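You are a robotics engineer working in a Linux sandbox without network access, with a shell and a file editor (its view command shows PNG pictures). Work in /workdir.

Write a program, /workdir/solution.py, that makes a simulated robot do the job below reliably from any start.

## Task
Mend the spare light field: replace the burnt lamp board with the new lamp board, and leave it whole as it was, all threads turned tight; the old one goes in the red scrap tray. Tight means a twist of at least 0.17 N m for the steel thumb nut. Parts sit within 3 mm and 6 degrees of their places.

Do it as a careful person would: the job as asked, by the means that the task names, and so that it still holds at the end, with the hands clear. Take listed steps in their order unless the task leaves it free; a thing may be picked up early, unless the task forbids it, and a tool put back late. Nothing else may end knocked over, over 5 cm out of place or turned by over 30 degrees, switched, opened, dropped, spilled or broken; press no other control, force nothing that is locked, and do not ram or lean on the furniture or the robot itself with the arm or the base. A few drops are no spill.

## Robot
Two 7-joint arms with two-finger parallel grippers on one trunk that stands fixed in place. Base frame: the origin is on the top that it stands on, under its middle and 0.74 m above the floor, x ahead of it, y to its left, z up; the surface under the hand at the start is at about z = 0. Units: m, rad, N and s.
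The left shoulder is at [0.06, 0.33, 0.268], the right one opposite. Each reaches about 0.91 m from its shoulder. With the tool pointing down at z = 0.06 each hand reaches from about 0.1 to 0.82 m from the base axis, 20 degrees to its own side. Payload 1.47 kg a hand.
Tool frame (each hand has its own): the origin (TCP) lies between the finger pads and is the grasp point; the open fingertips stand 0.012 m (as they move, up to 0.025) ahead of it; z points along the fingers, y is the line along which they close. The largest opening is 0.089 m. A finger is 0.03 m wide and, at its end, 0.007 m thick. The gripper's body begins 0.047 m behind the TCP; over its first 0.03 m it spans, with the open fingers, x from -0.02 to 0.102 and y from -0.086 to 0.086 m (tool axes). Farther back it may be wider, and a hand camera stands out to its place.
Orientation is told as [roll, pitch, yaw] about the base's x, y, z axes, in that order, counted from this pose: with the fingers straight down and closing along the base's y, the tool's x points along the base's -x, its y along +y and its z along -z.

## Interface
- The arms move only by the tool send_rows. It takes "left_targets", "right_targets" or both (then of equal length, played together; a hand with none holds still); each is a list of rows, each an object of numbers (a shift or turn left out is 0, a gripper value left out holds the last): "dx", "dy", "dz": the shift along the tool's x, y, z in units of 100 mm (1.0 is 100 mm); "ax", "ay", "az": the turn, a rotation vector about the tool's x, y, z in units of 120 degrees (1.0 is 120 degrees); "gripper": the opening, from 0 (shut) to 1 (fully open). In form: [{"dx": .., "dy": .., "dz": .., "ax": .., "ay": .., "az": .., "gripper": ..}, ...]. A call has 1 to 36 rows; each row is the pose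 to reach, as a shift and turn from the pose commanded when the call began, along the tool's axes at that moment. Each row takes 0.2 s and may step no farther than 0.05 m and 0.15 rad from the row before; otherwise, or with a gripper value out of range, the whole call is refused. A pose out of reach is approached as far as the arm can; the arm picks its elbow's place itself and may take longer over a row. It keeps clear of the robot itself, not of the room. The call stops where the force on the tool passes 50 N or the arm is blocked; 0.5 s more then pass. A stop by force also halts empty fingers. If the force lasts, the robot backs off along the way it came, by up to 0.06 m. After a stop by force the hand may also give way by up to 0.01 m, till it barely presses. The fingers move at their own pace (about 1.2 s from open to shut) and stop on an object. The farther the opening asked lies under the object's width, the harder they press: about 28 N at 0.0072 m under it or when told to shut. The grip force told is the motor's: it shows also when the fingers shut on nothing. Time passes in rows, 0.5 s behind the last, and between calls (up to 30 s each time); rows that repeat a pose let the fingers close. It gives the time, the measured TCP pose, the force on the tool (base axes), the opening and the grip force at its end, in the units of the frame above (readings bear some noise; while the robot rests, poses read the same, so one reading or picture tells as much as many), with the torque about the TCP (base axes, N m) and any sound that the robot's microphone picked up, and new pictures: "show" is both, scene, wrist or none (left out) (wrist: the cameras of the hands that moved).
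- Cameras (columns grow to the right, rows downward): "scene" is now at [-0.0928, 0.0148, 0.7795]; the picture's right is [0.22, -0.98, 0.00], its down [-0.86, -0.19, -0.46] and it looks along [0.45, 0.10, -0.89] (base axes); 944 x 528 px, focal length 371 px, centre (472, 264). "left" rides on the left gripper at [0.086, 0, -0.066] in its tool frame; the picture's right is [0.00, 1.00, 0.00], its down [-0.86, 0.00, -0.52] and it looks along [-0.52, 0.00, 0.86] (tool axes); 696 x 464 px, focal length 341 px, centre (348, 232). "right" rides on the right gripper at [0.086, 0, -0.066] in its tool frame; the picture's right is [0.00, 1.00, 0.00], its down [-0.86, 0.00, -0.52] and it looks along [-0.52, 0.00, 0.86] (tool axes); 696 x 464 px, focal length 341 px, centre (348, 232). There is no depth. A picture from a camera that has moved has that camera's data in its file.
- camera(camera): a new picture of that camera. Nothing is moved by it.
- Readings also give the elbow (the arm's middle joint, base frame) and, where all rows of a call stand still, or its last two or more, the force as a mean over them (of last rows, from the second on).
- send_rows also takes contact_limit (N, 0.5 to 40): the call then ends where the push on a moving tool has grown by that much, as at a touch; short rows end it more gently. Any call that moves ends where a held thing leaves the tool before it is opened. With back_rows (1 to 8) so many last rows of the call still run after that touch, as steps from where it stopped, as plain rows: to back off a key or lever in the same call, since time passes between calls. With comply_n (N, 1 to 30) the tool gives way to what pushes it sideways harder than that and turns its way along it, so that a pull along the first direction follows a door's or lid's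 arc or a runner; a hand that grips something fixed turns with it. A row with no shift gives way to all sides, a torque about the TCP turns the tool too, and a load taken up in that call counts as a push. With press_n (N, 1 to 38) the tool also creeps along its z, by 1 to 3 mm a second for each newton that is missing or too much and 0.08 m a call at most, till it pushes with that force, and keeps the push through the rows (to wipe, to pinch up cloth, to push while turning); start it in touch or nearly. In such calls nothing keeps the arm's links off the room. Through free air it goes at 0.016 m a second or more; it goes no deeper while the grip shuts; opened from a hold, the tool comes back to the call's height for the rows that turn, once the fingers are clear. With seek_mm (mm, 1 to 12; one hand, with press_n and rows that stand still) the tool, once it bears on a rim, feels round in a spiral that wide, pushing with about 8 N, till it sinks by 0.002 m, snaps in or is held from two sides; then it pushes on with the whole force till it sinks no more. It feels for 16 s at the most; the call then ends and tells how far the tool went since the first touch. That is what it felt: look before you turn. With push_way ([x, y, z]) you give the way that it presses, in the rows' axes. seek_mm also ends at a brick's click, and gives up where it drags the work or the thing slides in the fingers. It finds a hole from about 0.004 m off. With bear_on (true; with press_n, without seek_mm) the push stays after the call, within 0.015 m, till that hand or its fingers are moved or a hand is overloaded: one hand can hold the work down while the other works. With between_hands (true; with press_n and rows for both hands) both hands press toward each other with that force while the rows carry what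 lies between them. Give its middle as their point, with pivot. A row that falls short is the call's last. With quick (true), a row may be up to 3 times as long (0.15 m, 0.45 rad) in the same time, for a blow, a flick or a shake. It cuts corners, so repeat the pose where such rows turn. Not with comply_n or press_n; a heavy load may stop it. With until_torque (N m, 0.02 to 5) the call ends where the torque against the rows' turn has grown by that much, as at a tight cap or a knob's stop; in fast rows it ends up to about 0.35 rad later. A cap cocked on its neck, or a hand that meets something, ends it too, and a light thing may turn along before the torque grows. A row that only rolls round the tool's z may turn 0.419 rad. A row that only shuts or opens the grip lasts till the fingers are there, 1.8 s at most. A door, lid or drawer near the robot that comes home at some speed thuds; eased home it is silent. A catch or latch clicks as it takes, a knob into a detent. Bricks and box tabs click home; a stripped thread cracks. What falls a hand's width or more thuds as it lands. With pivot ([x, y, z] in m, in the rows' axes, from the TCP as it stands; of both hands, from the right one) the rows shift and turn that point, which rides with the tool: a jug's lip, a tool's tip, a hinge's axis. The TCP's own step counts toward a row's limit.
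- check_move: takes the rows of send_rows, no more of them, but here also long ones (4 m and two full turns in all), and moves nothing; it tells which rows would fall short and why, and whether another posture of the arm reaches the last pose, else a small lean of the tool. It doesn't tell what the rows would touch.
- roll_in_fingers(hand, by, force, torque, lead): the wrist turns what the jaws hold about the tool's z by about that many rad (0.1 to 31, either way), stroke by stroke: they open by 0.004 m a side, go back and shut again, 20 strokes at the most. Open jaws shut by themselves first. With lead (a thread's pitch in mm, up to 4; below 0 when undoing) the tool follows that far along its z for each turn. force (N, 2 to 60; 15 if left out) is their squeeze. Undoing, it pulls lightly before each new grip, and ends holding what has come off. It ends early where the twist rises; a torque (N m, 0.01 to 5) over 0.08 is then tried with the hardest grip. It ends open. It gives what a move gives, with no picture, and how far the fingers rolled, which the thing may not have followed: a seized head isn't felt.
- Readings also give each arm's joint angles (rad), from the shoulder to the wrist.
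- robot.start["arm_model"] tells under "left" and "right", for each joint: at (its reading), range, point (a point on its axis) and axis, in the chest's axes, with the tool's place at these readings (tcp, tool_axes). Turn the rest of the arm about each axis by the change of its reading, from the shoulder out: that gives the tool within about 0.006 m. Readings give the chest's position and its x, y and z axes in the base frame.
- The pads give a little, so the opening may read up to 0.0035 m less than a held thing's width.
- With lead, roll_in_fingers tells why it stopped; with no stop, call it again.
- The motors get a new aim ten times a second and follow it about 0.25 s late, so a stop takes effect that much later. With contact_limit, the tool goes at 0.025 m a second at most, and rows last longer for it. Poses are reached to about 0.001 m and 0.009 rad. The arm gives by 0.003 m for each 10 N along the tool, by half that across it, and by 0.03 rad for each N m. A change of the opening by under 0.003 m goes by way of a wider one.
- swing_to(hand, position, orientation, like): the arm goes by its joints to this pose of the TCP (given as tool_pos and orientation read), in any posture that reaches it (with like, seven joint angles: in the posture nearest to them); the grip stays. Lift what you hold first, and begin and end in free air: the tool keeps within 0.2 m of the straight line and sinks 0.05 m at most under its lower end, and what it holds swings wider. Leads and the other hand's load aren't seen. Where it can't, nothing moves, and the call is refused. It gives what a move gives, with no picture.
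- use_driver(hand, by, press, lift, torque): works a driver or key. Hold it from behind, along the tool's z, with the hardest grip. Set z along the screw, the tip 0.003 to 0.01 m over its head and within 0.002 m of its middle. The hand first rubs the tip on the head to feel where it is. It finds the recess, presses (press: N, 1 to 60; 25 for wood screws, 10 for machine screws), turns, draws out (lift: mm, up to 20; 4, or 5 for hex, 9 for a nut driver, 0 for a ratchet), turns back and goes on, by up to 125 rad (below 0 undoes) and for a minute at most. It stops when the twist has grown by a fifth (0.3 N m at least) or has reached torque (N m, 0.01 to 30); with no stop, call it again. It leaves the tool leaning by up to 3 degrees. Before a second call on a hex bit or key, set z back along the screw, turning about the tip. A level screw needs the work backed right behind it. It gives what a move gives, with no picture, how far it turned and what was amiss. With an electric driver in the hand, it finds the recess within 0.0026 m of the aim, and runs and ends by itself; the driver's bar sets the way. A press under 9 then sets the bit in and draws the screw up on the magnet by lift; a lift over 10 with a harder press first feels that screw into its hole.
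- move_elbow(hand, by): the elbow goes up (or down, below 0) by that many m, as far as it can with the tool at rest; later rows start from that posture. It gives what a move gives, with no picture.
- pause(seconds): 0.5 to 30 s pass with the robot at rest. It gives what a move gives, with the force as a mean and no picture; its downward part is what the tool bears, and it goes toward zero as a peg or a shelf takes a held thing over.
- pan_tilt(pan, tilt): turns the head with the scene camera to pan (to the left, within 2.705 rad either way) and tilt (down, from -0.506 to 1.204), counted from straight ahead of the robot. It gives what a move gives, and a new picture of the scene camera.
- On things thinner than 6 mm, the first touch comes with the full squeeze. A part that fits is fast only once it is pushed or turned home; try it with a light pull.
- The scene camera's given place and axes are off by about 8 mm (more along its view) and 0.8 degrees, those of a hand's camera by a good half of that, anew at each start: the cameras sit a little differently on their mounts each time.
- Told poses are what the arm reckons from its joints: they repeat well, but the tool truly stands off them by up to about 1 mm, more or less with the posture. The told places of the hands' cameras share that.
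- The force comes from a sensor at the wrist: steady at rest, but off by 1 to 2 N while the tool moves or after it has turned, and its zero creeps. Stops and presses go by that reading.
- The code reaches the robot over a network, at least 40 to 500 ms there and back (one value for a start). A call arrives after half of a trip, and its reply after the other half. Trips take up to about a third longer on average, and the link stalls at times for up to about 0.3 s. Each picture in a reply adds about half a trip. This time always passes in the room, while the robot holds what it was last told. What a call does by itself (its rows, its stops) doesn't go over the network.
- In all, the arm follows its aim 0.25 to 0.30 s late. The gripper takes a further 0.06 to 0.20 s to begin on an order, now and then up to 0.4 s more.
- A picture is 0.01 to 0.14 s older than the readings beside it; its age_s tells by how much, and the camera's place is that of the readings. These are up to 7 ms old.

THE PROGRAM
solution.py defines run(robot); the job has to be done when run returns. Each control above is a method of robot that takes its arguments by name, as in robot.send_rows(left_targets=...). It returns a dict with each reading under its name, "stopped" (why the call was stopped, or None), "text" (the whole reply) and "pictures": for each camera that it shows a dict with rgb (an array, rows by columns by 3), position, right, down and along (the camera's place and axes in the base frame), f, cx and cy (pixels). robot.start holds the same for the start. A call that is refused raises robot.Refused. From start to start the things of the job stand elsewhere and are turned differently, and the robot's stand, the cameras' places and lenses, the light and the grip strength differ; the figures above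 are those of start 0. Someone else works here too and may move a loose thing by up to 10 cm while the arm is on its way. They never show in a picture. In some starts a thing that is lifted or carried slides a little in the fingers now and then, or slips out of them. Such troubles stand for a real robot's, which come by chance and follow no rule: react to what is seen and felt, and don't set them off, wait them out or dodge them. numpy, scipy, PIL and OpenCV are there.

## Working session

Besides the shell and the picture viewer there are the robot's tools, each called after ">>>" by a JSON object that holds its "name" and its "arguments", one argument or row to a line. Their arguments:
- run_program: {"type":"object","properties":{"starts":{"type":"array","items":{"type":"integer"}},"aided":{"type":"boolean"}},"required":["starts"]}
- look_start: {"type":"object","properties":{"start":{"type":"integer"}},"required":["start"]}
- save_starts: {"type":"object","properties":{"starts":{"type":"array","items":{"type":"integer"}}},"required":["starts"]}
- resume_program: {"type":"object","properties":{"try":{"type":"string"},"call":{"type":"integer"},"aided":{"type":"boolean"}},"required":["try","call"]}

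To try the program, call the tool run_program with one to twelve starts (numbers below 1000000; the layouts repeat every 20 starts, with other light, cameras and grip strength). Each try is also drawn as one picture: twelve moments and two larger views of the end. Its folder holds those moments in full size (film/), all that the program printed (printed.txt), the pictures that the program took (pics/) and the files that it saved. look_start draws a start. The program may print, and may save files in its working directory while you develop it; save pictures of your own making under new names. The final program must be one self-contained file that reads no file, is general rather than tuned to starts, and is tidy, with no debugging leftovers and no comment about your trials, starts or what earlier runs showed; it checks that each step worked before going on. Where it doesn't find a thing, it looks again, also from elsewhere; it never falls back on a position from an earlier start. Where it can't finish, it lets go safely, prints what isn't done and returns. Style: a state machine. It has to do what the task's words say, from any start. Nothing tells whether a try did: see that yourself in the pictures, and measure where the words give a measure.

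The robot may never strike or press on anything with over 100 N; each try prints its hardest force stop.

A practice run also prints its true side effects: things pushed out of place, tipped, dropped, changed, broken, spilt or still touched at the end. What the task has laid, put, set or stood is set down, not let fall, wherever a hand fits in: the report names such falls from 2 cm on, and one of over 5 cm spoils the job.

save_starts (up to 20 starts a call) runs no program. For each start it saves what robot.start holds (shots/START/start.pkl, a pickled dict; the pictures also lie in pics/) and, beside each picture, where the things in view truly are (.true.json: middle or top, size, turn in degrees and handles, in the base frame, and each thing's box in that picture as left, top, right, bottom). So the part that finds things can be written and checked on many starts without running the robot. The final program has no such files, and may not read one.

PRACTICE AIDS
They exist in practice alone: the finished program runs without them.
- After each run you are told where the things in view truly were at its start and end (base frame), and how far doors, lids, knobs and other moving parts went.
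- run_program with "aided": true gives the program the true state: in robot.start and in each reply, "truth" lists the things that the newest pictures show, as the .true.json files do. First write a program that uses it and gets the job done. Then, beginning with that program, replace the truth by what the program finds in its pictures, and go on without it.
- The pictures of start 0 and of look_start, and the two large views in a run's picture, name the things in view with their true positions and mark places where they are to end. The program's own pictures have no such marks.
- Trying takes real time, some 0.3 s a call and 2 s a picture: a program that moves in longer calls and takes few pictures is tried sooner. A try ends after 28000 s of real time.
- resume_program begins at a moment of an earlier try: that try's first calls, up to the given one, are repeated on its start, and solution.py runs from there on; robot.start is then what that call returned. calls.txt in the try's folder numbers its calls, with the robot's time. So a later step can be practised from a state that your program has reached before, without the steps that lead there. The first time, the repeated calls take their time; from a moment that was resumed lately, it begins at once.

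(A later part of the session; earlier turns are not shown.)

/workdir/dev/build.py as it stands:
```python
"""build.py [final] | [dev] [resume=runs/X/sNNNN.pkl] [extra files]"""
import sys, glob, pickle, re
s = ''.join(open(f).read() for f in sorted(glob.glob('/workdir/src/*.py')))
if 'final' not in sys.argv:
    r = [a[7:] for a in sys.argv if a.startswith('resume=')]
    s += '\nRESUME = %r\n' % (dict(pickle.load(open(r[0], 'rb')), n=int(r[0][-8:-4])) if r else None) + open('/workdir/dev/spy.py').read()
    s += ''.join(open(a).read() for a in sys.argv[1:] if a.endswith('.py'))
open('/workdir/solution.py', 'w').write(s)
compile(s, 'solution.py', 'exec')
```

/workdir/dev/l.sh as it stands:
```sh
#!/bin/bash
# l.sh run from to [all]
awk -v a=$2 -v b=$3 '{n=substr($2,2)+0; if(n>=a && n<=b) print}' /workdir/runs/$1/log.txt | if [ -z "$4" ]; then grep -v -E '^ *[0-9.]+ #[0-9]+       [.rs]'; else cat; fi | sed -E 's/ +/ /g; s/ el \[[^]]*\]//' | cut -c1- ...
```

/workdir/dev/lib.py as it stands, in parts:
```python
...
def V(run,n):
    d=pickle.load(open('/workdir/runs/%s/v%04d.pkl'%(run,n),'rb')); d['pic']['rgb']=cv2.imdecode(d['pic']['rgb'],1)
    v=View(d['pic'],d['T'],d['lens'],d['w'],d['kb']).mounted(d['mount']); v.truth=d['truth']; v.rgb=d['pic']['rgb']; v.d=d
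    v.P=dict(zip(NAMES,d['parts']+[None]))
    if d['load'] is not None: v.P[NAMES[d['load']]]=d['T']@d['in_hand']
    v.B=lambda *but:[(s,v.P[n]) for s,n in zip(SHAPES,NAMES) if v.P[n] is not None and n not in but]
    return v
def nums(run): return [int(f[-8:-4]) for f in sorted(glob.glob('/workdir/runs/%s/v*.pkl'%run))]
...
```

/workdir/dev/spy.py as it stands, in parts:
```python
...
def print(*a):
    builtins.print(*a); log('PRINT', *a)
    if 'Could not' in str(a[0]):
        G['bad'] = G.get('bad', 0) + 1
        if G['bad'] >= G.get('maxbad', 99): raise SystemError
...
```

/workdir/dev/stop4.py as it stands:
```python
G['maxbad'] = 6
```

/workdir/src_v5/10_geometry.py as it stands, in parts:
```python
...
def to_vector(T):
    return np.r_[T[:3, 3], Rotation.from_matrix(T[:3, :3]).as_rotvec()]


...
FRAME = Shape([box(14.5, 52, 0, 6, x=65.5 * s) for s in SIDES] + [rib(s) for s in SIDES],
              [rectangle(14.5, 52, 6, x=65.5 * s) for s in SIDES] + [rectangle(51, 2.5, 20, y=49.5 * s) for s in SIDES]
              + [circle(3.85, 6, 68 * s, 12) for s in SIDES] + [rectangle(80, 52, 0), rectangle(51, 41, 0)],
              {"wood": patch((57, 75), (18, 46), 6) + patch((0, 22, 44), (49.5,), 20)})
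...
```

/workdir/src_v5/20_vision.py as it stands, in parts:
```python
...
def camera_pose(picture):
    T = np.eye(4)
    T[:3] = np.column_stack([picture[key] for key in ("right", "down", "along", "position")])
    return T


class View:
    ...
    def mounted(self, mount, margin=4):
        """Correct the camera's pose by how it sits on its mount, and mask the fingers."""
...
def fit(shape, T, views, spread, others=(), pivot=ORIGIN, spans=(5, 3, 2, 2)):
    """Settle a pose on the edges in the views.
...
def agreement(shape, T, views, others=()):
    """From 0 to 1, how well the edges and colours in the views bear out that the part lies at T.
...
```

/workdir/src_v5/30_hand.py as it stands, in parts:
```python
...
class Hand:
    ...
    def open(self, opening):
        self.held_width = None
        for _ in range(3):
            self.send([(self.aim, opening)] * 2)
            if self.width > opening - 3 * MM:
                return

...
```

>>> {"name": "run_program", "arguments": {
  "starts": [200,201,202,203,204,205,206,207]
}}

```text
start 200: the program ran to its end; ended at 1004 s after 563 calls; force stops 0; side effects: none; picture: runs/028_start200/film.png
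truly, at the start (base frame, m): light field housing middle [0.238, 0.045, 0.036], turned -90.0 degrees; new lamp board middle [0.394, 0.263, 0.018], turned -56.0 degrees; opal pane middle [0.238, 0.045, 0.049], turned -90.0 degrees; wooden field frame middle [0.238, 0.045, 0.054], turned -90.0 degrees; steel thumb nut middle [0.238, 0.113, 0.057], turned -90.0 degrees; steel thumb nut middle [0.238, -0.023, 0.057], turned -90.0 degrees; scrap tray top [0.225, -0.155, 0.013], turned 90.0 degrees; light field leaflet middle [0.573, 0.098, 0.133], turned -90.0 degrees; repair kit board middle [0.3, 0.045, 0.005], turned -90.0 degrees; red scrap tray middle [0.225, -0.155, 0.02], turned -90.0 degrees
truly, at the end (base frame, m): light field housing middle [0.238, 0.046, 0.036], turned -90.0 degrees; opal pane middle [0.238, 0.046, 0.049], turned -90.0 degrees; wooden field frame middle [0.238, 0.046, 0.054], turned -90.0 degrees; steel thumb nut middle [0.238, 0.114, 0.057], turned -103.0 degrees; steel thumb nut middle [0.238, -0.022, 0.057], turned -124.0 degrees; burnt lamp board middle [0.226, -0.155, 0.022], turned -90.0 degrees; scrap tray top [0.225, -0.155, 0.013], turned 90.0 degrees; repair kit board middle [0.3, 0.045, 0.005], turned -90.0 degrees; light field leaflet middle [0.573, 0.098, 0.133], turned -90.0 degrees; red scrap tray middle [0.225, -0.155, 0.02], turned -90.0 degrees
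A thumb nut is tight at 0.34 N m.
A thumb nut is tight at 0.32 N m.
Done: the light field is closed with the new lamp board, and the burnt one lies in the scrap tray.

start 201: the program ran to its end; ended at 1179 s after 578 calls; force stops 0; side effects: none; picture: runs/028_start201/film.png
truly, at the start (base frame, m): light field housing middle [0.238, 0.045, 0.036], turned -90.0 degrees; new lamp board middle [0.396, 0.262, 0.018], turned -112.0 degrees; opal pane middle [0.238, 0.045, 0.049], turned -90.0 degrees; wooden field frame middle [0.238, 0.045, 0.054], turned -90.0 degrees; steel thumb nut middle [0.238, 0.113, 0.057], turned -90.0 degrees; steel thumb nut middle [0.238, -0.023, 0.057], turned -90.0 degrees; scrap tray top [0.225, -0.155, 0.013], turned 90.0 degrees; light field leaflet middle [0.562, -0.002, 0.133], turned -92.0 degrees; red scrap tray middle [0.225, -0.155, 0.02], turned -90.0 degrees; repair kit board middle [0.3, 0.045, 0.005], turned -90.0 degrees
truly, at the end (base frame, m): light field housing middle [0.238, 0.045, 0.036], turned -90.0 degrees; opal pane middle [0.237, 0.045, 0.049], turned -90.0 degrees; wooden field frame middle [0.237, 0.045, 0.054], turned -90.0 degrees; steel thumb nut middle [0.238, 0.113, 0.057], turned 168.0 degrees; steel thumb nut middle [0.237, -0.023, 0.057], turned -126.0 degrees; burnt lamp board middle [0.225, -0.154, 0.022], turned -90.0 degrees; scrap tray top [0.225, -0.155, 0.013], turned 90.0 degrees; repair kit board middle [0.3, 0.045, 0.005], turned -90.0 degrees; light field leaflet middle [0.562, -0.002, 0.133], turned -92.0 degrees; red scrap tray middle [0.225, -0.155, 0.02], turned -90.0 degrees
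A thumb nut is tight at 0.30 N m.
A thumb nut is tight at 0.47 N m.
Done: the light field is closed with the new lamp board, and the burnt one lies in the scrap tray.

start 202: the program ran to its end; ended at 1130 s after 563 calls; force stops 0; side effects: none; picture: runs/028_start202/film.png
truly, at the start (base frame, m): light field housing middle [0.288, -0.005, 0.036], turned -90.0 degrees; new lamp board middle [0.449, 0.28, 0.017], turned 98.0 degrees; opal pane middle [0.288, -0.005, 0.049], turned -90.0 degrees; wooden field frame middle [0.288, -0.005, 0.054], turned -90.0 degrees; steel thumb nut middle [0.288, 0.063, 0.057], turned -90.0 degrees; steel thumb nut middle [0.288, -0.073, 0.057], turned -90.0 degrees; scrap tray top [0.275, -0.205, 0.013], turned 90.0 degrees; repair kit board middle [0.35, -0.005, 0.005], turned -90.0 degrees; red scrap tray middle [0.275, -0.205, 0.02], turned -90.0 degrees; light field leaflet middle [0.617, -0.062, 0.133], turned -88.0 degrees
truly, at the end (base frame, m): light field housing middle [0.288, -0.005, 0.036], turned -90.0 degrees; opal pane middle [0.288, -0.005, 0.049], turned -90.0 degrees; wooden field frame middle [0.288, -0.005, 0.054], turned -90.0 degrees; steel thumb nut middle [0.287, 0.063, 0.057], turned -146.0 degrees; steel thumb nut middle [0.288, -0.073, 0.057], turned 173.0 degrees; burnt lamp board middle [0.275, -0.205, 0.022], turned -90.0 degrees; scrap tray top [0.275, -0.205, 0.013], turned 90.0 degrees; repair kit board middle [0.35, -0.005, 0.005], turned -90.0 degrees; light field leaflet middle [0.617, -0.062, 0.133], turned -88.0 degrees; red scrap tray middle [0.275, -0.205, 0.02], turned -90.0 degrees
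A thumb nut is tight at 0.34 N m.
A thumb nut is tight at 0.31 N m.
Done: the light field is closed with the new lamp board, and the burnt one lies in the scrap tray.

start 203: the program ran to its end; ended at 983 s after 578 calls; force stops 0; side effects: none; picture: runs/028_start203/film.png
truly, at the start (base frame, m): light field housing middle [0.238, 0.045, 0.036], turned -90.0 degrees; new lamp board middle [0.388, 0.141, 0.018], turned 165.0 degrees; opal pane middle [0.238, 0.045, 0.049], turned -90.0 degrees; wooden field frame middle [0.238, 0.045, 0.054], turned -90.0 degrees; steel thumb nut middle [0.238, 0.113, 0.057], turned -90.0 degrees; steel thumb nut middle [0.238, -0.023, 0.057], turned -90.0 degrees; scrap tray top [0.225, -0.155, 0.013], turned 90.0 degrees; light field leaflet middle [0.565, 0.053, 0.133], turned -89.0 degrees; red scrap tray middle [0.225, -0.155, 0.02], turned -90.0 degrees; repair kit board middle [0.3, 0.045, 0.005], turned -90.0 degrees
truly, at the end (base frame, m): light field housing middle [0.238, 0.045, 0.036], turned -90.0 degrees; opal pane middle [0.238, 0.045, 0.049], turned -90.0 degrees; wooden field frame middle [0.239, 0.045, 0.054], turned -90.0 degrees; steel thumb nut middle [0.238, 0.113, 0.057], turned -70.0 degrees; steel thumb nut middle [0.238, -0.023, 0.057], turned -56.0 degrees; burnt lamp board middle [0.225, -0.155, 0.022], turned -90.0 degrees; scrap tray top [0.225, -0.155, 0.013], turned 90.0 degrees; repair kit board middle [0.3, 0.045, 0.005], turned -90.0 degrees; light field leaflet middle [0.565, 0.053, 0.133], turned -89.0 degrees; red scrap tray middle [0.225, -0.155, 0.02], turned -90.0 degrees
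Could not undo the second thumb nut yet: the part slipped out of the fingers
A thumb nut is tight at 0.32 N m.
A thumb nut is tight at 0.36 N m.
Done: the light field is closed with the new lamp board, and the burnt one lies in the scrap tray.

start 204: the program ran to its end; ended at 1127 s after 610 calls; force stops 0; side effects: none; picture: runs/028_start204/film.png
truly, at the start (base frame, m): light field housing middle [0.238, 0.045, 0.036], turned -90.0 degrees; new lamp board middle [0.389, 0.125, 0.018], turned -104.0 degrees; opal pane middle [0.238, 0.045, 0.049], turned -90.0 degrees; wooden field frame middle [0.238, 0.045, 0.054], turned -90.0 degrees; steel thumb nut middle [0.238, 0.113, 0.057], turned -90.0 degrees; steel thumb nut middle [0.238, -0.023, 0.057], turned -90.0 degrees; scrap tray top [0.225, -0.155, 0.013], turned 90.0 degrees; light field leaflet middle [0.57, 0.019, 0.133], turned -87.0 degrees; red scrap tray middle [0.225, -0.155, 0.02], turned -90.0 degrees; repair kit board middle [0.3, 0.045, 0.005], turned -90.0 degrees
truly, at the end (base frame, m): light field housing middle [0.238, 0.045, 0.036], turned -90.0 degrees; opal pane middle [0.238, 0.045, 0.049], turned -90.0 degrees; wooden field frame middle [0.238, 0.044, 0.054], turned -91.0 degrees; steel thumb nut middle [0.238, 0.113, 0.057], turned -132.0 degrees; steel thumb nut middle [0.237, -0.023, 0.057], turned -132.0 degrees; burnt lamp board middle [0.226, -0.157, 0.022], turned -90.0 degrees; scrap tray top [0.225, -0.155, 0.013], turned 90.0 degrees; repair kit board middle [0.3, 0.045, 0.005], turned -90.0 degrees; light field leaflet middle [0.57, 0.019, 0.133], turned -87.0 degrees; red scrap tray middle [0.225, -0.155, 0.02], turned -90.0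 degrees
Could not fit the new lamp board yet: the part slipped out of the fingers
A thumb nut is tight at 0.34 N m.
A thumb nut is tight at 0.31 N m.
Done: the light field is closed with the new lamp board, and the burnt one lies in the scrap tray.

start 205: the program ran to its end; ended at 1145 s after 646 calls; force stops 0; side effects: none; picture: runs/028_start205/film.png
truly, at the start (base frame, m): light field housing middle [0.288, 0.095, 0.036], turned -90.0 degrees; new lamp board middle [0.438, 0.249, 0.018], turned 69.0 degrees; opal pane middle [0.288, 0.095, 0.049], turned -90.0 degrees; wooden field frame middle [0.288, 0.095, 0.054], turned -90.0 degrees; steel thumb nut middle [0.288, 0.163, 0.057], turned -90.0 degrees; steel thumb nut middle [0.288, 0.027, 0.057], turned -90.0 degrees; scrap tray top [0.275, -0.105, 0.013], turned 90.0 degrees; red scrap tray middle [0.275, -0.105, 0.02], turned -90.0 degrees; light field leaflet middle [0.628, 0.129, 0.133], turned -90.0 degrees; repair kit board middle [0.35, 0.095, 0.005], turned -90.0 degrees
truly, at the end (base frame, m): light field housing middle [0.288, 0.096, 0.036], turned -90.0 degrees; opal pane middle [0.288, 0.097, 0.049], turned -89.0 degrees; wooden field frame middle [0.288, 0.097, 0.054], turned -89.0 degrees; steel thumb nut middle [0.287, 0.164, 0.057], turned -168.0 degrees; steel thumb nut middle [0.288, 0.028, 0.057], turned -66.0 degrees; burnt lamp board middle [0.274, -0.105, 0.022], turned -90.0 degrees; scrap tray top [0.275, -0.105, 0.013], turned 90.0 degrees; repair kit board middle [0.35, 0.095, 0.005], turned -90.0 degrees; light field leaflet middle [0.628, 0.129, 0.133], turned -90.0 degrees; red scrap tray middle [0.275, -0.105, 0.02], turned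 -90.0 degrees
Could not find the light field and the kit yet: the views of the light field do not agree
Could not undo the second thumb nut yet: the thumb nut does not come free
Could not put the pane back yet: the pane does not sit in its place
A thumb nut is tight at 0.34 N m.
A thumb nut is tight at 0.30 N m.
Done: the light field is closed with the new lamp board, and the burnt one lies in the scrap tray.

start 206: the program ran to its end; ended at 1015 s after 540 calls; force stops 0; side effects: none; picture: runs/028_start206/film.png
truly, at the start (base frame, m): light field housing middle [0.238, 0.045, 0.036], turned -90.0 degrees; new lamp board middle [0.394, 0.328, 0.018], turned -78.0 degrees; opal pane middle [0.238, 0.045, 0.049], turned -90.0 degrees; wooden field frame middle [0.238, 0.045, 0.054], turned -90.0 degrees; steel thumb nut middle [0.238, 0.113, 0.057], turned -90.0 degrees; steel thumb nut middle [0.238, -0.023, 0.057], turned -90.0 degrees; scrap tray top [0.225, -0.155, 0.013], turned 90.0 degrees; light field leaflet middle [0.582, 0.018, 0.133], turned -90.0 degrees; repair kit board middle [0.3, 0.045, 0.005], turned -90.0 degrees; red scrap tray middle [0.225, -0.155, 0.02], turned -90.0 degrees
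truly, at the end (base frame, m): light field housing middle [0.238, 0.045, 0.036], turned -90.0 degrees; opal pane middle [0.238, 0.045, 0.049], turned -90.0 degrees; wooden field frame middle [0.238, 0.045, 0.054], turned -90.0 degrees; steel thumb nut middle [0.238, 0.113, 0.057], turned -143.0 degrees; steel thumb nut middle [0.238, -0.023, 0.057], turned -137.0 degrees; burnt lamp board middle [0.226, -0.156, 0.022], turned -90.0 degrees; scrap tray top [0.225, -0.155, 0.013], turned 90.0 degrees; repair kit board middle [0.3, 0.045, 0.005], turned -90.0 degrees; red scrap tray middle [0.225, -0.155, 0.02], turned -90.0 degrees; light field leaflet middle [0.582, 0.018, 0.133], turned -90.0 degrees
A thumb nut is tight at 0.39 N m.
A thumb nut is tight at 0.32 N m.
Done: the light field is closed with the new lamp board, and the burnt one lies in the scrap tray.

start 207: the program ran to its end; ended at 1121 s after 554 calls; force stops 0; side effects: none; picture: runs/028_start207/film.png
truly, at the start (base frame, m): light field housing middle [0.238, 0.045, 0.036], turned -90.0 degrees; new lamp board middle [0.386, 0.025, 0.018], turned 101.0 degrees; opal pane middle [0.238, 0.045, 0.049], turned -90.0 degrees; wooden field frame middle [0.238, 0.045, 0.054], turned -90.0 degrees; steel thumb nut middle [0.238, 0.113, 0.057], turned -90.0 degrees; steel thumb nut middle [0.238, -0.023, 0.057], turned -90.0 degrees; scrap tray top [0.225, -0.155, 0.013], turned 90.0 degrees; light field leaflet middle [0.573, 0.022, 0.133], turned -91.0 degrees; red scrap tray middle [0.225, -0.155, 0.02], turned -90.0 degrees; repair kit board middle [0.3, 0.045, 0.005], turned -90.0 degrees
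truly, at the end (base frame, m): light field housing middle [0.238, 0.045, 0.036], turned -90.0 degrees; opal pane middle [0.238, 0.045, 0.049], turned -90.0 degrees; wooden field frame middle [0.238, 0.045, 0.054], turned -90.0 degrees; steel thumb nut middle [0.238, 0.113, 0.057], turned -126.0 degrees; steel thumb nut middle [0.238, -0.023, 0.057], turned -151.0 degrees; burnt lamp board middle [0.225, -0.155, 0.022], turned -90.0 degrees; scrap tray top [0.225, -0.155, 0.013], turned 90.0 degrees; repair kit board middle [0.3, 0.045, 0.005], turned -90.0 degrees; light field leaflet middle [0.573, 0.022, 0.133], turned -91.0 degrees; red scrap tray middle [0.225, -0.155, 0.02], turned -90.0 degrees
A thumb nut is tight at 0.36 N m.
A thumb nut is tight at 0.31 N m.
Done: the light field is closed with the new lamp board, and the burnt one lies in the scrap tray.
```

```bash
cd /workdir; ls runs/028_start205 runs/028_start205/film; ls runs/028_start205/pics | wc -l; ls runs/028_start205/pics | head -50 | tr '\n' ' '; cat runs/028_start205/pics/$(ls runs/028_start205/pics | grep json | sed -n 6p); df -h /workdir | tail -1; awk 'length>120' solution.py
```

```text
runs/028_start205:
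calls.txt
film
film.png
pics
printed.txt
solution.py

runs/028_start205/film:
00_0s.png
01_38s.png
02_79s.png
03_130s.png
04_193s.png
05_269s.png
06_383s.png
07_527s.png
08_722s.png
09_845s.png
10_988s.png
11_1145s.png
376
000_left.json 000_left.png 000_right.json 000_right.png 000_scene.json 000_scene.png 008_left.json 008_left.png 010_left.json 010_left.png 013_left.json 013_left.png 015_left.json 015_left.png 018_left.json 018_left.png 020_left.json 020_left.png 023_left.json 023_left.png 025_left.json 025_left.png 028_left.json 028_left.png 030_left.json 030_left.png 044_left.json 044_left.png 047_left.json 047_left.png 049_left.json 049_left.png 052_left.json 052_left.png 054_left.json 054_left.png 057_left.json 057_left.png 059_left.json 059_left.png 061_left.json 061_left.png 064_left.json 064_left.png 067_left.json 067_left.png 070_left.json 070_left.png 072_left.json 072_left.png {"position": [0.3132, 0.0214, 0.3868], "right": [0.0009, 1.0, 0.0001], "down": [0.978, -0.0008, 0.2087], "along": [0.2087, -0.0001, -0.978], "f": 340.8, "cx": 348.0, "cy": 232.0, "age_s": 0.016}/dev/vda        252G   12G   70G  15% /
             [[(s * x, s * y, 3) for s in SIDES for x, y in ((80, 52), (15, 52), (15, 60), (-15, 60), (-15, 52), (-80, 52))],
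            [circle(12.4, 14), circle(12.4, 4), circle(6.8, 0, corners=12)] + [circle(3.25, z, corners=12) for z in (0, 14)],
```

View /workdir/runs/028_start205/film.png

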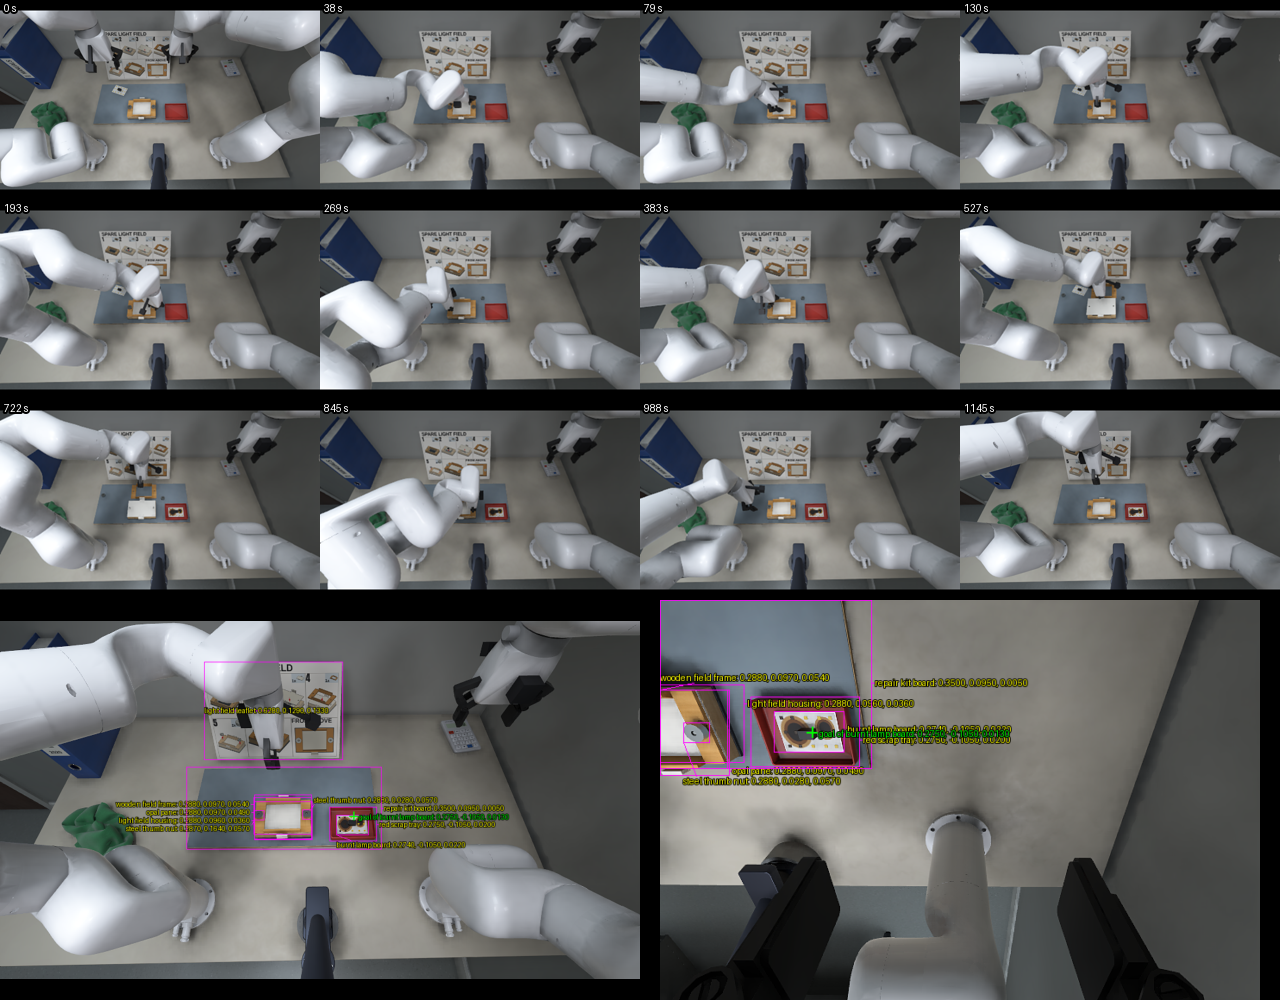

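```bash
cd /workdir && cp solution.py final_028.py && python dev/build.py dev dev/stop4.py
```

```text
(no output)
```

>>> {"name": "run_program", "arguments": {
  "starts": [205],
  "aided": true
}}

```text
start 205: the program ran to its end; ended at 1053 s after 586 calls; force stops 0; side effects: none; picture: runs/029_start205/film.png
truly, at the start (base frame, m): light field housing middle [0.288, 0.095, 0.036], turned -90.0 degrees; new lamp board middle [0.438, 0.249, 0.018], turned 69.0 degrees; opal pane middle [0.288, 0.095, 0.049], turned -90.0 degrees; wooden field frame middle [0.288, 0.095, 0.054], turned -90.0 degrees; steel thumb nut middle [0.288, 0.163, 0.057], turned -90.0 degrees; steel thumb nut middle [0.288, 0.027, 0.057], turned -90.0 degrees; scrap tray top [0.275, -0.105, 0.013], turned 90.0 degrees; red scrap tray middle [0.275, -0.105, 0.02], turned -90.0 degrees; light field leaflet middle [0.628, 0.129, 0.133], turned -90.0 degrees; repair kit board middle [0.35, 0.095, 0.005], turned -90.0 degrees
truly, at the end (base frame, m): light field housing middle [0.287, 0.096, 0.036], turned -91.0 degrees; opal pane middle [0.286, 0.097, 0.049], turned -90.0 degrees; wooden field frame middle [0.287, 0.097, 0.054], turned -91.0 degrees; steel thumb nut middle [0.287, 0.164, 0.057], turned -154.0 degrees; steel thumb nut middle [0.286, 0.028, 0.057], turned -63.0 degrees; burnt lamp board middle [0.276, -0.105, 0.022], turned -90.0 degrees; scrap tray top [0.275, -0.105, 0.013], turned 90.0 degrees; repair kit board middle [0.35, 0.095, 0.005], turned -90.0 degrees; light field leaflet middle [0.628, 0.129, 0.133], turned -90.0 degrees; red scrap tray middle [0.275, -0.105, 0.02], turned -90.0 degrees
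Could not undo the second thumb nut yet: the thumb nut does not come free
A thumb nut is tight at 0.35 N m.
A thumb nut is tight at 0.40 N m.
Done: the light field is closed with the new lamp board, and the burnt one lies in the scrap tray.
```

```bash
cd /workdir && cp final_028.py solution.py; python dev/sum.py 029; dev/l.sh 029_start205 0 36 all | grep -v " \. "; dev/l.sh 029_start205 90 140 all | sed -E 's/ q \[.*\]//' | cut -c1-190; head -45 runs/028_start205/calls.txt | tr '\n' ';'
```

```text
029_start205 1052.6 el 0.43 F5 tz [0.39, 0.4] q [(0.41, 'red#28')] <#122 thumb nut does not come free> |new 0 |pan 1 |fra 0 |thu -1 <#482 857.7 #482 PRINT A thumb nut is tight at 0.35 N m.> |thu -1 <#563 1019.3 #563 PRINT A thumb nut is tight at 0.40 N m> DONE
 0.0 #0 STATE survey 
 0.0 #0 s kit [316.2 101.9 3.7] y-89.6 t0.2 q0.62
 18.3 #10 s field frame [286.8 94.9 56.1] y-90.1 t0.0 ERR [-1.2 -0.1 2.1] y-90.0 t0 q0.75
 40.5 #24 calib field frame [287.5 95.5 54. ] y-90.0 t0.2 ERR [-0.5 0.5 0. ] y-90.0 t0 [ 0.67 0.87 5.19 4.37 1.33 -2.1 ] [0.7 0.6 0.38 0.74 0.77 0.73 0.71]
 40.5 #24 s kit [350.7 96.1 3.1] y-90.0 t0.2 ERR [ 0.7 1.1 -1.9] y-90.0 t0 q0.71
 40.5 #24 s leaflet [629.9 129.9 135.2] y89.8 t0.0 ERR [1.9 0.9 2.2] y-90.0 t0 q0.50
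 40.5 #24 s red scrap [ 274.3 -104. 18.6] y90.1 t0.1 ERR [-0.7 1. -1.4] y-90.0 t0 q0.83
 57.5 #28 r2 red scrap [ 274.5 -103.5 18.4] y89.8 t0.2 ERR [-0.5 1.5 -1.6] y-90.0 t0 q0.63
 57.5 #28 seen red scrap [ 274.5 -103.4 19.5] y89.8 t0.0 ERR [-0.5 1.6 -0.5] y-90.0 t0 q0.41
 57.5 #28 r3 new [287.5 95.6 29. ] y90.0 t0.0 ERR [-150.5 -153.4 11. ] y69.0 t0 q0.00
 57.5 #28 s new [438.1 250.2 17.4] y68.9 t1.3 ERR [ 0.1 1.2 -0.6] y69.0 t0 q0.72
 68.1 #32 r2 new [437.1 248.8 18. ] y69.0 t0.4 ERR [-0.9 -0.2 -0. ] y69.0 t0 q0.68
 68.1 #32 seen new [437.1 248.8 18. ] y69.0 t0.0 ERR [-0.9 -0.2 -0. ] y69.0 t0 q0.67
 68.1 #32 STATE undo thumb nut
 73.5 #36 r2 new [437.1 248.9 18.1] y68.8 t0.3 ERR [-0.9 -0.1 0.1] y69.0 t0 q0.67
 73.5 #36 seen new [437.1 248.9 18.1] y68.8 t0.0 ERR [-0.9 -0.1 0.1] y69.0 t0 q0.66
 194.7 #90 . send 5 p [288. 153.9 159.7] o [-0.002, 0.344, 1.57] F [-0.2, -0.4, -0.2] Tz 0.0 w 0.0888 
 195.6 #91 . send 1 {'show': 'wrist'} p [288.3 154. 159.8] o [0.004, 0.339, 1.573] F [-0.1, -0.5, 0.2] Tz 0.0 w 0.0888 
 197.1 #92 . send 4 p [288.2 100.9 175.9] o [-0.001, -0.115, 1.571] F [0.0, -0.2, 0.2] Tz -0.02 w 0.0888 
 198.0 #93 . send 1 {'show': 'wrist'} p [287.9 100.8 175.6] o [-0.001, -0.113, 1.569] F [0.2, -0.1, 0.0] Tz 0.0 w 0.0888 
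 198.0 #93 r2 field frame [287. 96.2 54.1] y89.5 t0.4 ERR [0. 1.2 0.1] y-90.0 t0 q0.73
 198.0 #93 seen field frame [287.1 96.3 54.1] y89.5 t0.0 ERR [0.1 1.3 0.1] y-90.0 t0 q0.71
 198.0 #93 field housing [287.1 96.4 35.5] y89.6 t0.0 ERR [ 0.1 1.4 -0.5] y-90.0 t0
 200.2 #94 . send 4 p [287.4 223.3 125.1] o [0.0, 0.349, 1.572] F [-0.4, -0.5, -0.1] Tz 0.02 w 0.0888 
 201.1 #95 . send 1 {'show': 'wrist'} p [287.8 223. 125.4] o [-0.002, 0.342, 1.572] F [-0.1, -0.4, 0.2] Tz 0.0 w 0.0888 
 202.6 #96 . send 4 p [288.3 185.6 144.1] o [-0.004, -0.12, 1.571] F [0.2, -0.3, 0.0] Tz -0.01 w 0.0888 
 203.5 #97 . send 1 {'show': 'wrist'} p [288.2 186. 143.8] o [-0.002, -0.117, 1.571] F [0.3, -0.1, -0.2] Tz 0.0 w 0.0888 
 203.5 #97 r2 nut [287.3 163.4 58.5] y89.7 t0.7 ERR [-0.7 0.4 1.5] y-90.0 t0 q0.68
 203.5 #97 seen nut [287.3 163.4 58.5] y90.0 t0.0 ERR [-0.7 0.4 1.5] y-90.0 t0 q0.68
 207.3 #98 . send 13 p [287.4 163.2 106.9] o [-0.002, 0.002, -0.003] F [-1.2, 1.1, -0.7] Tz -0.03 w 0.0363 
 208.2 #99 . send 1 {'show': 'wrist'} p [287.7 163.3 107.1] o [0.0, 0.002, -0.002] F [-0.9, 1.5, -0.6] Tz -0.04 w 0.0363 
 209.2 #100 . send 1 p [287.9 163.5 100.2] o [0.0, 0.002, -0.002] F [-1.0, 1.6, -0.4] Tz -0.02 w 0.0363 
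 210.0 #101 . send 1 p [287.2 163.1 97.2] o [-0.002, 0.002, 0.0] F [-1.0, 1.5, -0.3] Tz -0.03 w 0.0363 
 210.9 #102 . send 1 p [287.6 164.1 95.1] o [-0.002, 0.002, -0.002] F [-0.9, 1.6, -0.8] Tz -0.03 w 0.0363 
 212.7 #103 . send 6 {'contact_limit': 4.0} p [287.2 163.5 78.7] o [0.0, 0.002, -0.002] F [-0.2, 0.0, -0.1] Tz 0.0 w 0.0363 
 212.7 #103 reached nut [287.2 163.5 57.6] y90.0 t0.0 ERR [-0.8 0.5 0.6] y-90.0 t0 cost 0.00 [ 0. 0. 28.]
 216.8 #104 . send 14 p [287.3 164.4 79.2] o [0.004, 0.003, -1.042] F [1.2, 2.4, 1.9] Tz 0.03 w 0.0248 
 220.6 #105 . send 14 p [287.7 163.1 79.2] o [0.002, 0.0, -0.002] F [0.0, -0.3, 0.1] Tz -0.01 w 0.036 
 224.7 #106 . send 14 p [287.4 164. 79.6] o [0.003, 0.004, -1.037] F [0.9, 2.4, 1.7] Tz 0.01 w 0.0231 
 228.5 #107 . send 14 p [286.9 163.3 80. ] o [-0.002, -0.002, -0.003] F [-0.1, -0.3, -0.1] Tz 0.0 w 0.0363 
 232.6 #108 . send 14 p [286.7 164.7 80.4] o [0.005, 0.004, -1.044] F [1.9, 2.6, -0.9] Tz -0.01 w 0.0248 
 237.1 #109 . send 14 p [287.1 163.3 80.6] o [0.0, -0.002, -0.005] F [0.0, -0.4, 0.1] Tz 0.0 w 0.0356 
 241.1 #110 . send 14 p [286.8 164.1 81.3] o [0.004, 0.002, -1.038] F [1.9, 2.4, 0.6] Tz -0.01 w 0.0248 
 246.0 #111 . send 14 p [287. 163. 81.5] o [0.0, -0.003, -0.007] F [0.0, 0.0, 0.3] Tz 0.0 w 0.036 
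 249.8 #112 . send 14 p [286.9 163.9 81.8] o [0.003, 0.003, -1.042] F [2.1, 2.3, 0.6] Tz -0.01 w 0.0231 
 253.7 #113 . send 14 p [287.1 163.2 82.3] o [-0.002, 0.0, -0.005] F [0.2, -0.1, 0.1] Tz -0.01 w 0.0363 
 257.7 #114 . send 14 p [286.8 163.9 82.8] o [0.005, 0.004, -1.042] F [0.8, 3.5, 2.0] Tz 0.0 w 0.0248 
 262.0 #115 . send 14 p [287.5 163.3 83.1] o [0.0, -0.002, -0.005] F [-0.3, 0.1, 0.1] Tz -0.01 w 0.0356 
 266.1 #116 . send 14 p [287.2 163.6 83.9] o [0.004, 0.002, -1.045] F [0.7, -0.5, 0.7] Tz 0.02 w 0.0248 
 267.1 #117 . send 2 p [287.2 163.6 83.9] o [0.003, 0.002, -1.047] F [0.8, -0.9, 0.9] Tz 0.04 w 0.0248 
 268.3 #118 . send 11 {'contact_limit': 4.0} p [286.6 163.9 83.8] o [0.003, 0.002, -1.049] F [-2.1, 0.6, -0.1] Tz 0.0 w 0.0248 STOP stopped in row 3 (left hand): the force on the tool cha
 269.4 #119 . send 11 {'contact_limit': 4.0} p [286.8 163.9 83.8] o [0.005, 0.002, -1.049] F [-0.3, 0.6, -0.1] Tz -0.01 w 0.0248 STOP stopped in row 3 (left hand): the force on the tool c
 270.6 #120 . send 11 {'contact_limit': 6.0} p [286.4 164. 83.8] o [0.003, 0.002, -1.049] F [-0.8, 0.7, 0.1] Tz 0.01 w 0.0248 STOP stopped in row 3 (left hand): the force on the tool chan
 271.8 #121 . send 2 p [287.4 163.2 84.1] o [0.003, 0.002, -1.049] F [0.1, 0.1, 0.0] Tz 0.01 w 0.0356 
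 272.7 #122 . send 1 p [286.6 163.3 109.1] o [0.005, 0.0, -1.047] F [0.1, 0.4, 0.0] Tz 0.0 w 0.0356 
 272.7 #122 PRINT Could not undo the second thumb nut yet: the thumb nut does not come free
 272.7 #122 STATE recover 
 273.7 #123 . send 2 p [286.7 163.2 109. ] o [0.003, 0.002, -1.047] F [0.2, 0.1, -0.1] Tz 0.0 w 0.0356 
 274.6 #124 . send 1 p [287. 163. 134.3] o [0.005, 0.0, -1.047] F [0.0, 0.0, 0.0] Tz 0.0 w 0.036 
 275.4 #125 . send 1 p [286.8 163. 150.7] o [0.005, 0.0, -1.047] F [0.1, 0.1, 0.1] Tz 0.0 w 0.0356 
 281.9 #126 . send 29 p [351.7 96.1 271. ] o [0.002, 0.004, 1.576] F [0.3, -0.1, -0.1] Tz 0.01 w 0.036 
 283.3 #127 . swin 0 {'hand': 'left'} p [350.8 96.1 269.9] o [0.002, 0.004, 1.574] F [0.4, -0.3, 0.3] Tz 0.02 w 0.0356 
 283.3 #127 STATE undo thumb nut
 286.4 #128 . send 8 p [437.2 306.5 105.9] o [-0.005, 0.337, 1.564] F [0.1, -0.3, 0.2] Tz 0.02 w 0.0884 
 288.0 #129 . send 1 {'show': 'wrist'} p [438.4 307.7 105.8] o [-0.005, 0.337, 1.564] F [0.3, -0.5, 0.0] Tz 0.01 w 0.0884 
 289.6 #130 . send 4 p [437.7 262.8 122. ] o [-0.001, -0.12, 1.569] F [0.2, -0.4, 0.5] Tz 0.01 w 0.0884 
 290.4 #131 . send 1 {'show': 'wrist'} p [437.9 263. 121.9] o [-0.002, -0.119, 1.569] F [0.5, -0.1, 0.5] Tz 0.02 w 0.0884 
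 290.4 #131 r2 new [437.1 248.4 17.6] y69.0 t0.4 ERR [-0.9 -0.6 -0.4] y69.0 t0 q0.65
 290.4 #131 seen new [437.1 248.5 17.6] y69.0 t0.0 ERR [-0.9 -0.5 -0.4] y69.0 t0 q0.64
 293.1 #132 . send 7 p [368.3 29. 95.6] o [-0.004, 0.33, 1.566] F [0.0, -0.9, 0.7] Tz 0.02 w 0.0884 
 293.9 #133 . send 1 {'show': 'wrist'} p [367.7 29.7 95.2] o [-0.005, 0.332, 1.564] F [0.3, -0.4, 0.4] Tz 0.0 w 0.0884 
 295.5 #134 . send 4 p [368.4 -6.4 103.7] o [-0.005, -0.122, 1.573] F [0.5, -0.3, 0.2] Tz 0.01 w 0.0884 
 296.3 #135 . send 1 {'show': 'wrist'} p [367.7 -7. 104.5] o [-0.006, -0.124, 1.569] F [0.5, -0.2, 0.3] Tz 0.03 w 0.0884 
 297.8 #136 . send 3 p [367.7 -31.7 106.9] o [-0.005, -0.405, 1.573] F [0.5, 0.0, 0.4] Tz 0.05 w 0.0884 
 298.6 #137 . send 1 {'show': 'wrist'} p [367.7 -31.7 106.8] o [-0.005, -0.407, 1.573] F [0.8, 0.0, 0.2] Tz 0.06 w 0.0884 
 301.4 #138 . send 10 p [368.7 55.4 98.3] o [-0.005, 0.848, 1.564] F [-0.3, -0.1, 0.3] Tz 0.03 w 0.0884 
 302.3 #139 . send 1 {'show': 'wrist'} p [368.5 55.5 98.2] o [-0.004, 0.846, 1.566] F [-0.3, -0.8, 0.3] Tz 0.05 w 0.0884 
 302.3 #139 s nut [368.3 -30.1 17.5] y-131.7 t0.4 ERR [-0.7 -0.1 1.5] y-35.0 t0 q0.55
 302.3 #139 s nut [368.3 -30.1 17.5] y28.4 t0.7 ERR [-0.7 -0.1 1.5] y-35.0 t0 q0.55
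 302.3 #139 s nut [367.8 -30.1 21.3] y109.4 t176.3 ERR [-1.2 -0.1 5.3] y-35.0 t0 q0.39
 302.3 #139 r4 nut [367.7 -30.1 21.3] y-127.7 t176.8 ERR [-1.3 -0.1 5.3] y-35.0 t0 q0.38
 302.3 #139 r4 nut [367.8 -30.1 21.4] y22.8 t176.6 ERR [-1.2 -0.1 5.4] y-35.0 t0 q0.38
 302.3 #139 r4 nut [368.3 -30.1 17.5] y110.3 t0.7 ERR [-0.7 -0.1 1.5] y-35.0 t0 q0.53
 302.3 #139 r4 nut [368.3 -30.1 17.5] y83.3 t0.2 ERR [-0.7 -0.1 1.5] y-35.0 t0 q0.55
 302.3 #139 seen nut [368.3 -30.1 17.5] y90.0 t0.0 ERR [-0.7 -0.1 1.5] y-35.0 t0 q0.50
 308.4 #140 . send 4 p [286.9 155.1 160.6] o [-0.005, 0.335, 1.569] F [-0.3, 0.0, 0.6] Tz 0.02 w 0.0884 
1 4.8 s swing_to;2 5.7 s send_rows;3 9.0 s send_rows;4 9.9 s swing_to;5 13.2 s send_rows;6 14.0 s send_rows;7 16.4 s send_rows;8 18.0 s send_rows;9 19.3 s send_rows;10 20.2 s send_rows;11 22.6 s send_rows;12 23.4 s send_rows;13 24.9 s send_rows;14 25.8 s send_rows;15 29.1 s send_rows;16 29.9 s send_rows;17 31.5 s send_rows;18 32.3 s send_rows;19 33.6 s send_rows;20 34.5 s send_rows;21 37.8 s send_rows;22 38.7 s send_rows;23 41.4 s send_rows;24 42.2 s send_rows;25 48.2 s send_rows;26 49.1 s send_rows;27 49.9 s send_rows;28 55.0 s send_rows;29 55.9 s swing_to;30 57.8 s swing_to;31 58.6 s send_rows;32 59.5 s send_rows;33 60.3 s swing_to;34 63.6 s send_rows;35 64.4 s send_rows;36 66.8 s send_rows;37 68.4 s send_rows;38 69.7 s send_rows;39 70.6 s send_rows;40 73.0 s send_rows;41 73.8 s send_rows;42 75.2 s send_rows;43 76.0 s send_rows;44 79.3 s send_rows;45 80.2 s send_rows;
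```

```bash
cd /workdir && grep " calib " runs/01[3467]_*/log.txt runs/02[349]_*/log.txt | python -c "
import sys,re,numpy as np
R=[]
for l in sys.stdin:
    b=re.findall(r'\[([^]]*)\]',l); a=np.array(b[-1].split(),float); R.append((a.min(),np.median(a),l.split('/')[1],b[1],a))
R.sort(key=lambda r:r[0])
print(len(R))
for r in R[:12]: print(*r)
print(np.mean([r[-1] for r in R],0), min(r[1] for r in R))
"
cat > dev/t21.py <<'E'
exec(open('/workdir/dev/lib.py').read())
run=sys.argv[1]; N=nums(run); late=V(run,N[12]); T=late.P['frame']
for n in N[3:10]:
    v=V(run,n); v.mounted(late.d['mount']); v.kit_blue=late.d['kb']
    S=fit(FRAME,T,[v],(.003,.003,.003,.01,.01,.02)); 
    print(n,'%.2f %.2f'%(agreement(FRAME,T,[v]),agreement(FRAME,S,[v])),(S-T)[:3,3]*1000,to_vector(inv(T)@S)[3:]*1000,v.d['pic'].get('age_s'), to_vector(inv(v.told)@camera_pose(v.d['pic']))*1000)
E
python dev/t21.py 029_start205;  dev/l.sh 029_start205 10 24 all | grep " \. " | cut -c1-170
```

```text
52
0.29 0.73 016_start27 -0.2  0.2 -0.  [0.54 0.71 0.73 0.29 0.77 0.74 0.73]
0.38 0.71 029_start205 -0.5  0.5  0.  [0.7  0.6  0.38 0.74 0.77 0.73 0.71]
0.5 0.61 014_start18  0.4 -0.6 -0.  [0.65 0.5  0.6  0.69 0.61 0.57 0.7 ]
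0.51 0.7 014_start8 -0.2 -0.2 -0.  [0.51 0.66 0.72 0.73 0.68 0.7  0.74]
0.53 0.7 023_start112 0.2 0.4 0.  [0.69 0.71 0.8  0.63 0.74 0.7  0.53]
0.55 0.68 014_start14 -0.2  0.2 -0.  [0.66 0.55 0.73 0.65 0.74 0.68 0.72]
0.55 0.64 023_start57 0.3 0.  0.  [0.64 0.65 0.57 0.73 0.66 0.55 0.63]
0.58 0.76 024_start66  0.1 -0.3 -0.  [0.72 0.73 0.58 0.76 0.81 0.77 0.79]
0.6 0.73 013_start1 -0.6  0.6  0.  [0.6  0.71 0.67 0.75 0.77 0.74 0.73]
0.6 0.77 013_start4 -1.1  0.3 -0.  [0.72 0.77 0.82 0.6  0.83 0.75 0.79]
0.6 0.75 013_start8 -0.2 -0.2 -0.  [0.7  0.72 0.6  0.77 0.76 0.75 0.75]
0.6 0.67 016_start23  0.  -0.2  0.  [0.67 0.67 0.6  0.7  0.66 0.71 0.61]
[0.68326923 0.68865385 0.71807692 0.72634615 0.74865385 0.72096154
 0.73884615] 0.61
12 0.67 0.72 [ 0.09 -0.24  0.02] [-2.62 -3.55 -0.9 ] 0.036 [-0.1  -0.23  0.15  0.69  0.86 -1.13]
14 0.56 0.74 [ 0.11 -0.53 -0.44] [-3.68 -1.04 -2.1 ] 0.016 [-0.2  -0.35  0.21  0.6   0.67 -0.91]
16 0.35 0.76 [-0.68 -0.64 -0.43] [ 0.26 -0.85 -3.52] 0.018 [ 0.63 -0.12  0.48  1.01 -0.84 -1.98]
18 0.65 0.79 [-0.25 -0.17 -0.05] [-2.49 -4.55 -0.01] 0.025 [ 0.67 -0.15  0.57  0.65 -0.44  0.02]
20 0.73 0.82 [ 0.03 -0.   -0.04] [-0.35 -6.1  -0.79] 0.033 [ 0.83  0.17  0.74  0.72 -1.48 -2.02]
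22 0.76 0.77 [-0.22  0.08 -0.23] [-0.14  1.33  1.86] 0.025 [ 0.51  0.97  0.64  3.22  0.29 -0.98]
24 0.73 0.76 [ 0.03  0.04 -0.2 ] [-5.58 -0.06  0.14] 0.039 [ 0.01  0.63  0.44  0.87  0.4  -0.91]
 18.3 #10 . send 1 {'show': 'wrist'} p [374.3 22.3 295.4] o [-0.002, 0.337, 0.002] F [-0.2, -0.2, -0.1] Tz -0.01 w 0.0888 q [ 1.2 0.1 -0.6 1.7 0.2 1.6 -2.5] 
 20.7 #11 . send 5 p [287.5 34.4 119. ] o [0.0, 0.197, 0.0] F [0.2, 0.4, -0.3] Tz 0.01 w 0.0888 q [ 1.3 -0.1 -0.4 2.4 0.2 0.9 -2.4] 
 21.6 #12 . send 1 {'show': 'wrist'} p [287.5 34.5 119.1] o [-0.002, 0.197, 0.0] F [-0.1, -0.2, -0.1] Tz -0.01 w 0.0888 q [ 1.3 -0.1 -0.4 2.4 0.2 0.9 -2.4] 
 23.0 #13 . send 3 p [287. 154.9 118.8] o [-0.003, 0.197, 0.002] F [-0.3, -0.1, 0.1] Tz -0.01 w 0.0888 q [ 1.1 -0.4 -0.6 2.7 -0.1 0.9 -2.4] 
 23.9 #14 . send 1 {'show': 'wrist'} p [287.2 154.6 118.8] o [-0.002, 0.197, 0.0] F [-0.1, -0.2, 0.0] Tz 0.0 w 0.0888 q [ 1.1 -0.4 -0.6 2.7 -0.1 0.9 -2.4] 
 27.3 #15 . send 13 p [287.3 95.2 118.2] o [0.0, 0.539, 1.578] F [0.7, -1.4, 1.2] Tz -0.02 w 0.0888 q [ 1.1 -0.5 -0.5 3. 0.5 0.4 -1.4] 
 28.2 #16 . send 1 {'show': 'wrist'} p [287.6 95.2 118.5] o [-0.002, 0.539, 1.574] F [0.6, -1.5, 1.1] Tz -0.01 w 0.0888 q [ 1.1 -0.5 -0.5 3. 0.5 0.4 -1.4] 
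 29.7 #17 . send 4 p [367.9 95.4 119.4] o [0.0, 0.098, 1.578] F [0.6, -1.9, 1.3] Tz 0.01 w 0.0888 q [ 0.9 -0.1 -0.3 2.6 0.1 0.7 -1. ] 
 30.5 #18 . send 1 {'show': 'wrist'} p [367.4 95.6 119.1] o [-0.002, 0.098, 1.578] F [1.1, -1.3, 1.1] Tz 0.01 w 0.0888 q [ 0.9 -0.1 -0.3 2.6 0.1 0.7 -1. ] 
 31.9 #19 . send 3 p [286.9 94.6 119.3] o [-0.007, 0.003, 1.573] F [1.2, -1.5, 1.1] Tz 0.02 w 0.0888 q [ 0.9 -0.3 -0.1 2.7 -0. 0.7 -0.7] 
 32.7 #20 . send 1 {'show': 'wrist'} p [287.4 94.6 119.3] o [-0.003, 0.003, 1.572] F [1.1, -1.2, 1.1] Tz 0.03 w 0.0888 q [ 0.9 -0.3 -0.1 2.7 -0. 0.7 -0.7] 
 36.0 #21 . send 13 p [287.4 94.6 118.6] o [-0.002, 0.203, -3.137] F [1.2, -1.8, 1.5] Tz 0.11 w 0.0888 q [ 0.6 -0.4 0.3 2.8 -0.1 0.6 0.9] 
 36.9 #22 . send 1 {'show': 'wrist'} p [287.5 94.5 118.6] o [-0.002, 0.202, -3.14] F [1.3, -1.8, 1.5] Tz 0.11 w 0.0888 q [ 0.6 -0.4 0.3 2.8 -0.1 0.6 0.9] 
 39.6 #23 . send 10 p [287.5 94.7 118.7] o [0.005, 0.201, -1.876] F [1.0, -1.2, 1.1] Tz 0.08 w 0.0888 q [ 0.3 -0.3 0.6 2.6 -0. 0.9 2.2] 
 40.5 #24 . send 1 {'show': 'wrist'} p [287.5 94.7 118.6] o [0.006, 0.201, -1.879] F [1.0, -1.5, 1.0] Tz 0.07 w 0.0888 q [ 0.3 -0.3 0.6 2.6 -0. 0.9 2.2] 
```

```bash
cd /workdir && grep swing runs/028_start205/calls.txt | tr '\n' ';'; ls runs/028_start205/pics/*left.png | sed 's/.*\///; s/_left.png//' | tr '\n' ' '; sed -n 340,400p runs/028_start205/calls.txt | tr '\n' ';'
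```

```text
1 4.8 s swing_to;4 9.9 s swing_to;29 55.9 s swing_to;30 57.8 s swing_to;33 60.3 s swing_to;156 335.3 s swing_to;404 713.0 s swing_to;625 1115.6 s swing_to;646 1145.0 s swing_to;000 008 010 013 015 018 020 023 025 028 030 044 047 049 052 054 057 059 061 064 067 070 072 075 077 079 082 084 087 089 091 094 122 127 129 135 137 139 141 144 146 148 150 152 155 157 192 194 196 198 200 202 205 207 209 211 213 215 218 229 233 235 239 242 244 246 248 250 253 255 257 260 263 270 275 278 282 284 286 288 290 292 294 296 299 301 303 305 308 316 321 323 327 329 331 333 336 338 341 348 352 354 359 361 363 365 367 369 371 373 377 385 389 395 400 406 410 412 414 416 418 420 423 430 434 440 444 446 453 455 457 460 462 464 468 475 478 483 487 490 492 494 496 498 500 502 506 513 517 522 526 528 530 556 558 560 562 564 585 587 590 592 595 597 601 608 611 616 620 623 625 650 652 654 656 658 678 683 685 687 689 691 693 695 697 699 340 625.4 s send_rows;341 626.8 s send_rows;342 629.3 s send_rows;343 631.4 s send_rows;344 632.2 s send_rows;345 633.4 s send_rows;346 634.3 s send_rows;347 635.1 s send_rows;348 636.8 s send_rows;349 637.9 s send_rows;350 638.8 s send_rows;351 640.7 s send_rows;352 641.8 s send_rows;353 642.7 s send_rows;354 644.0 s send_rows;355 644.8 s send_rows;356 646.0 s send_rows;357 646.9 s send_rows;358 647.7 s send_rows;359 650.0 s send_rows;360 650.8 s send_rows;361 652.4 s send_rows;362 653.3 s send_rows;363 654.6 s send_rows;364 655.4 s send_rows;365 657.0 s send_rows;366 657.8 s send_rows;367 660.4 s send_rows;368 661.3 s send_rows;369 662.8 s send_rows;370 663.7 s send_rows;371 665.8 s send_rows;372 666.7 s send_rows;373 668.2 s send_rows;374 669.1 s send_rows;375 669.8 s check_move;376 672.6 s send_rows;377 674.2 s send_rows;378 675.2 s send_rows;379 676.1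 s send_rows;380 676.9 s send_rows;381 678.8 s send_rows;382 680.4 s send_rows;383 683.9 s send_rows;384 684.7 s send_rows;385 686.3 s send_rows;386 688.5 s send_rows;387 689.4 s send_rows;388 690.5 s send_rows;389 691.4 s send_rows;390 692.2 s send_rows;391 695.3 s send_rows;392 697.0 s send_rows;393 697.8 s send_rows;394 699.6 s send_rows;395 700.5 s send_rows;396 702.3 s send_rows;397 703.1 s send_rows;398 704.7 s send_rows;399 705.5 s send_rows;400 708.2 s send_rows;
```

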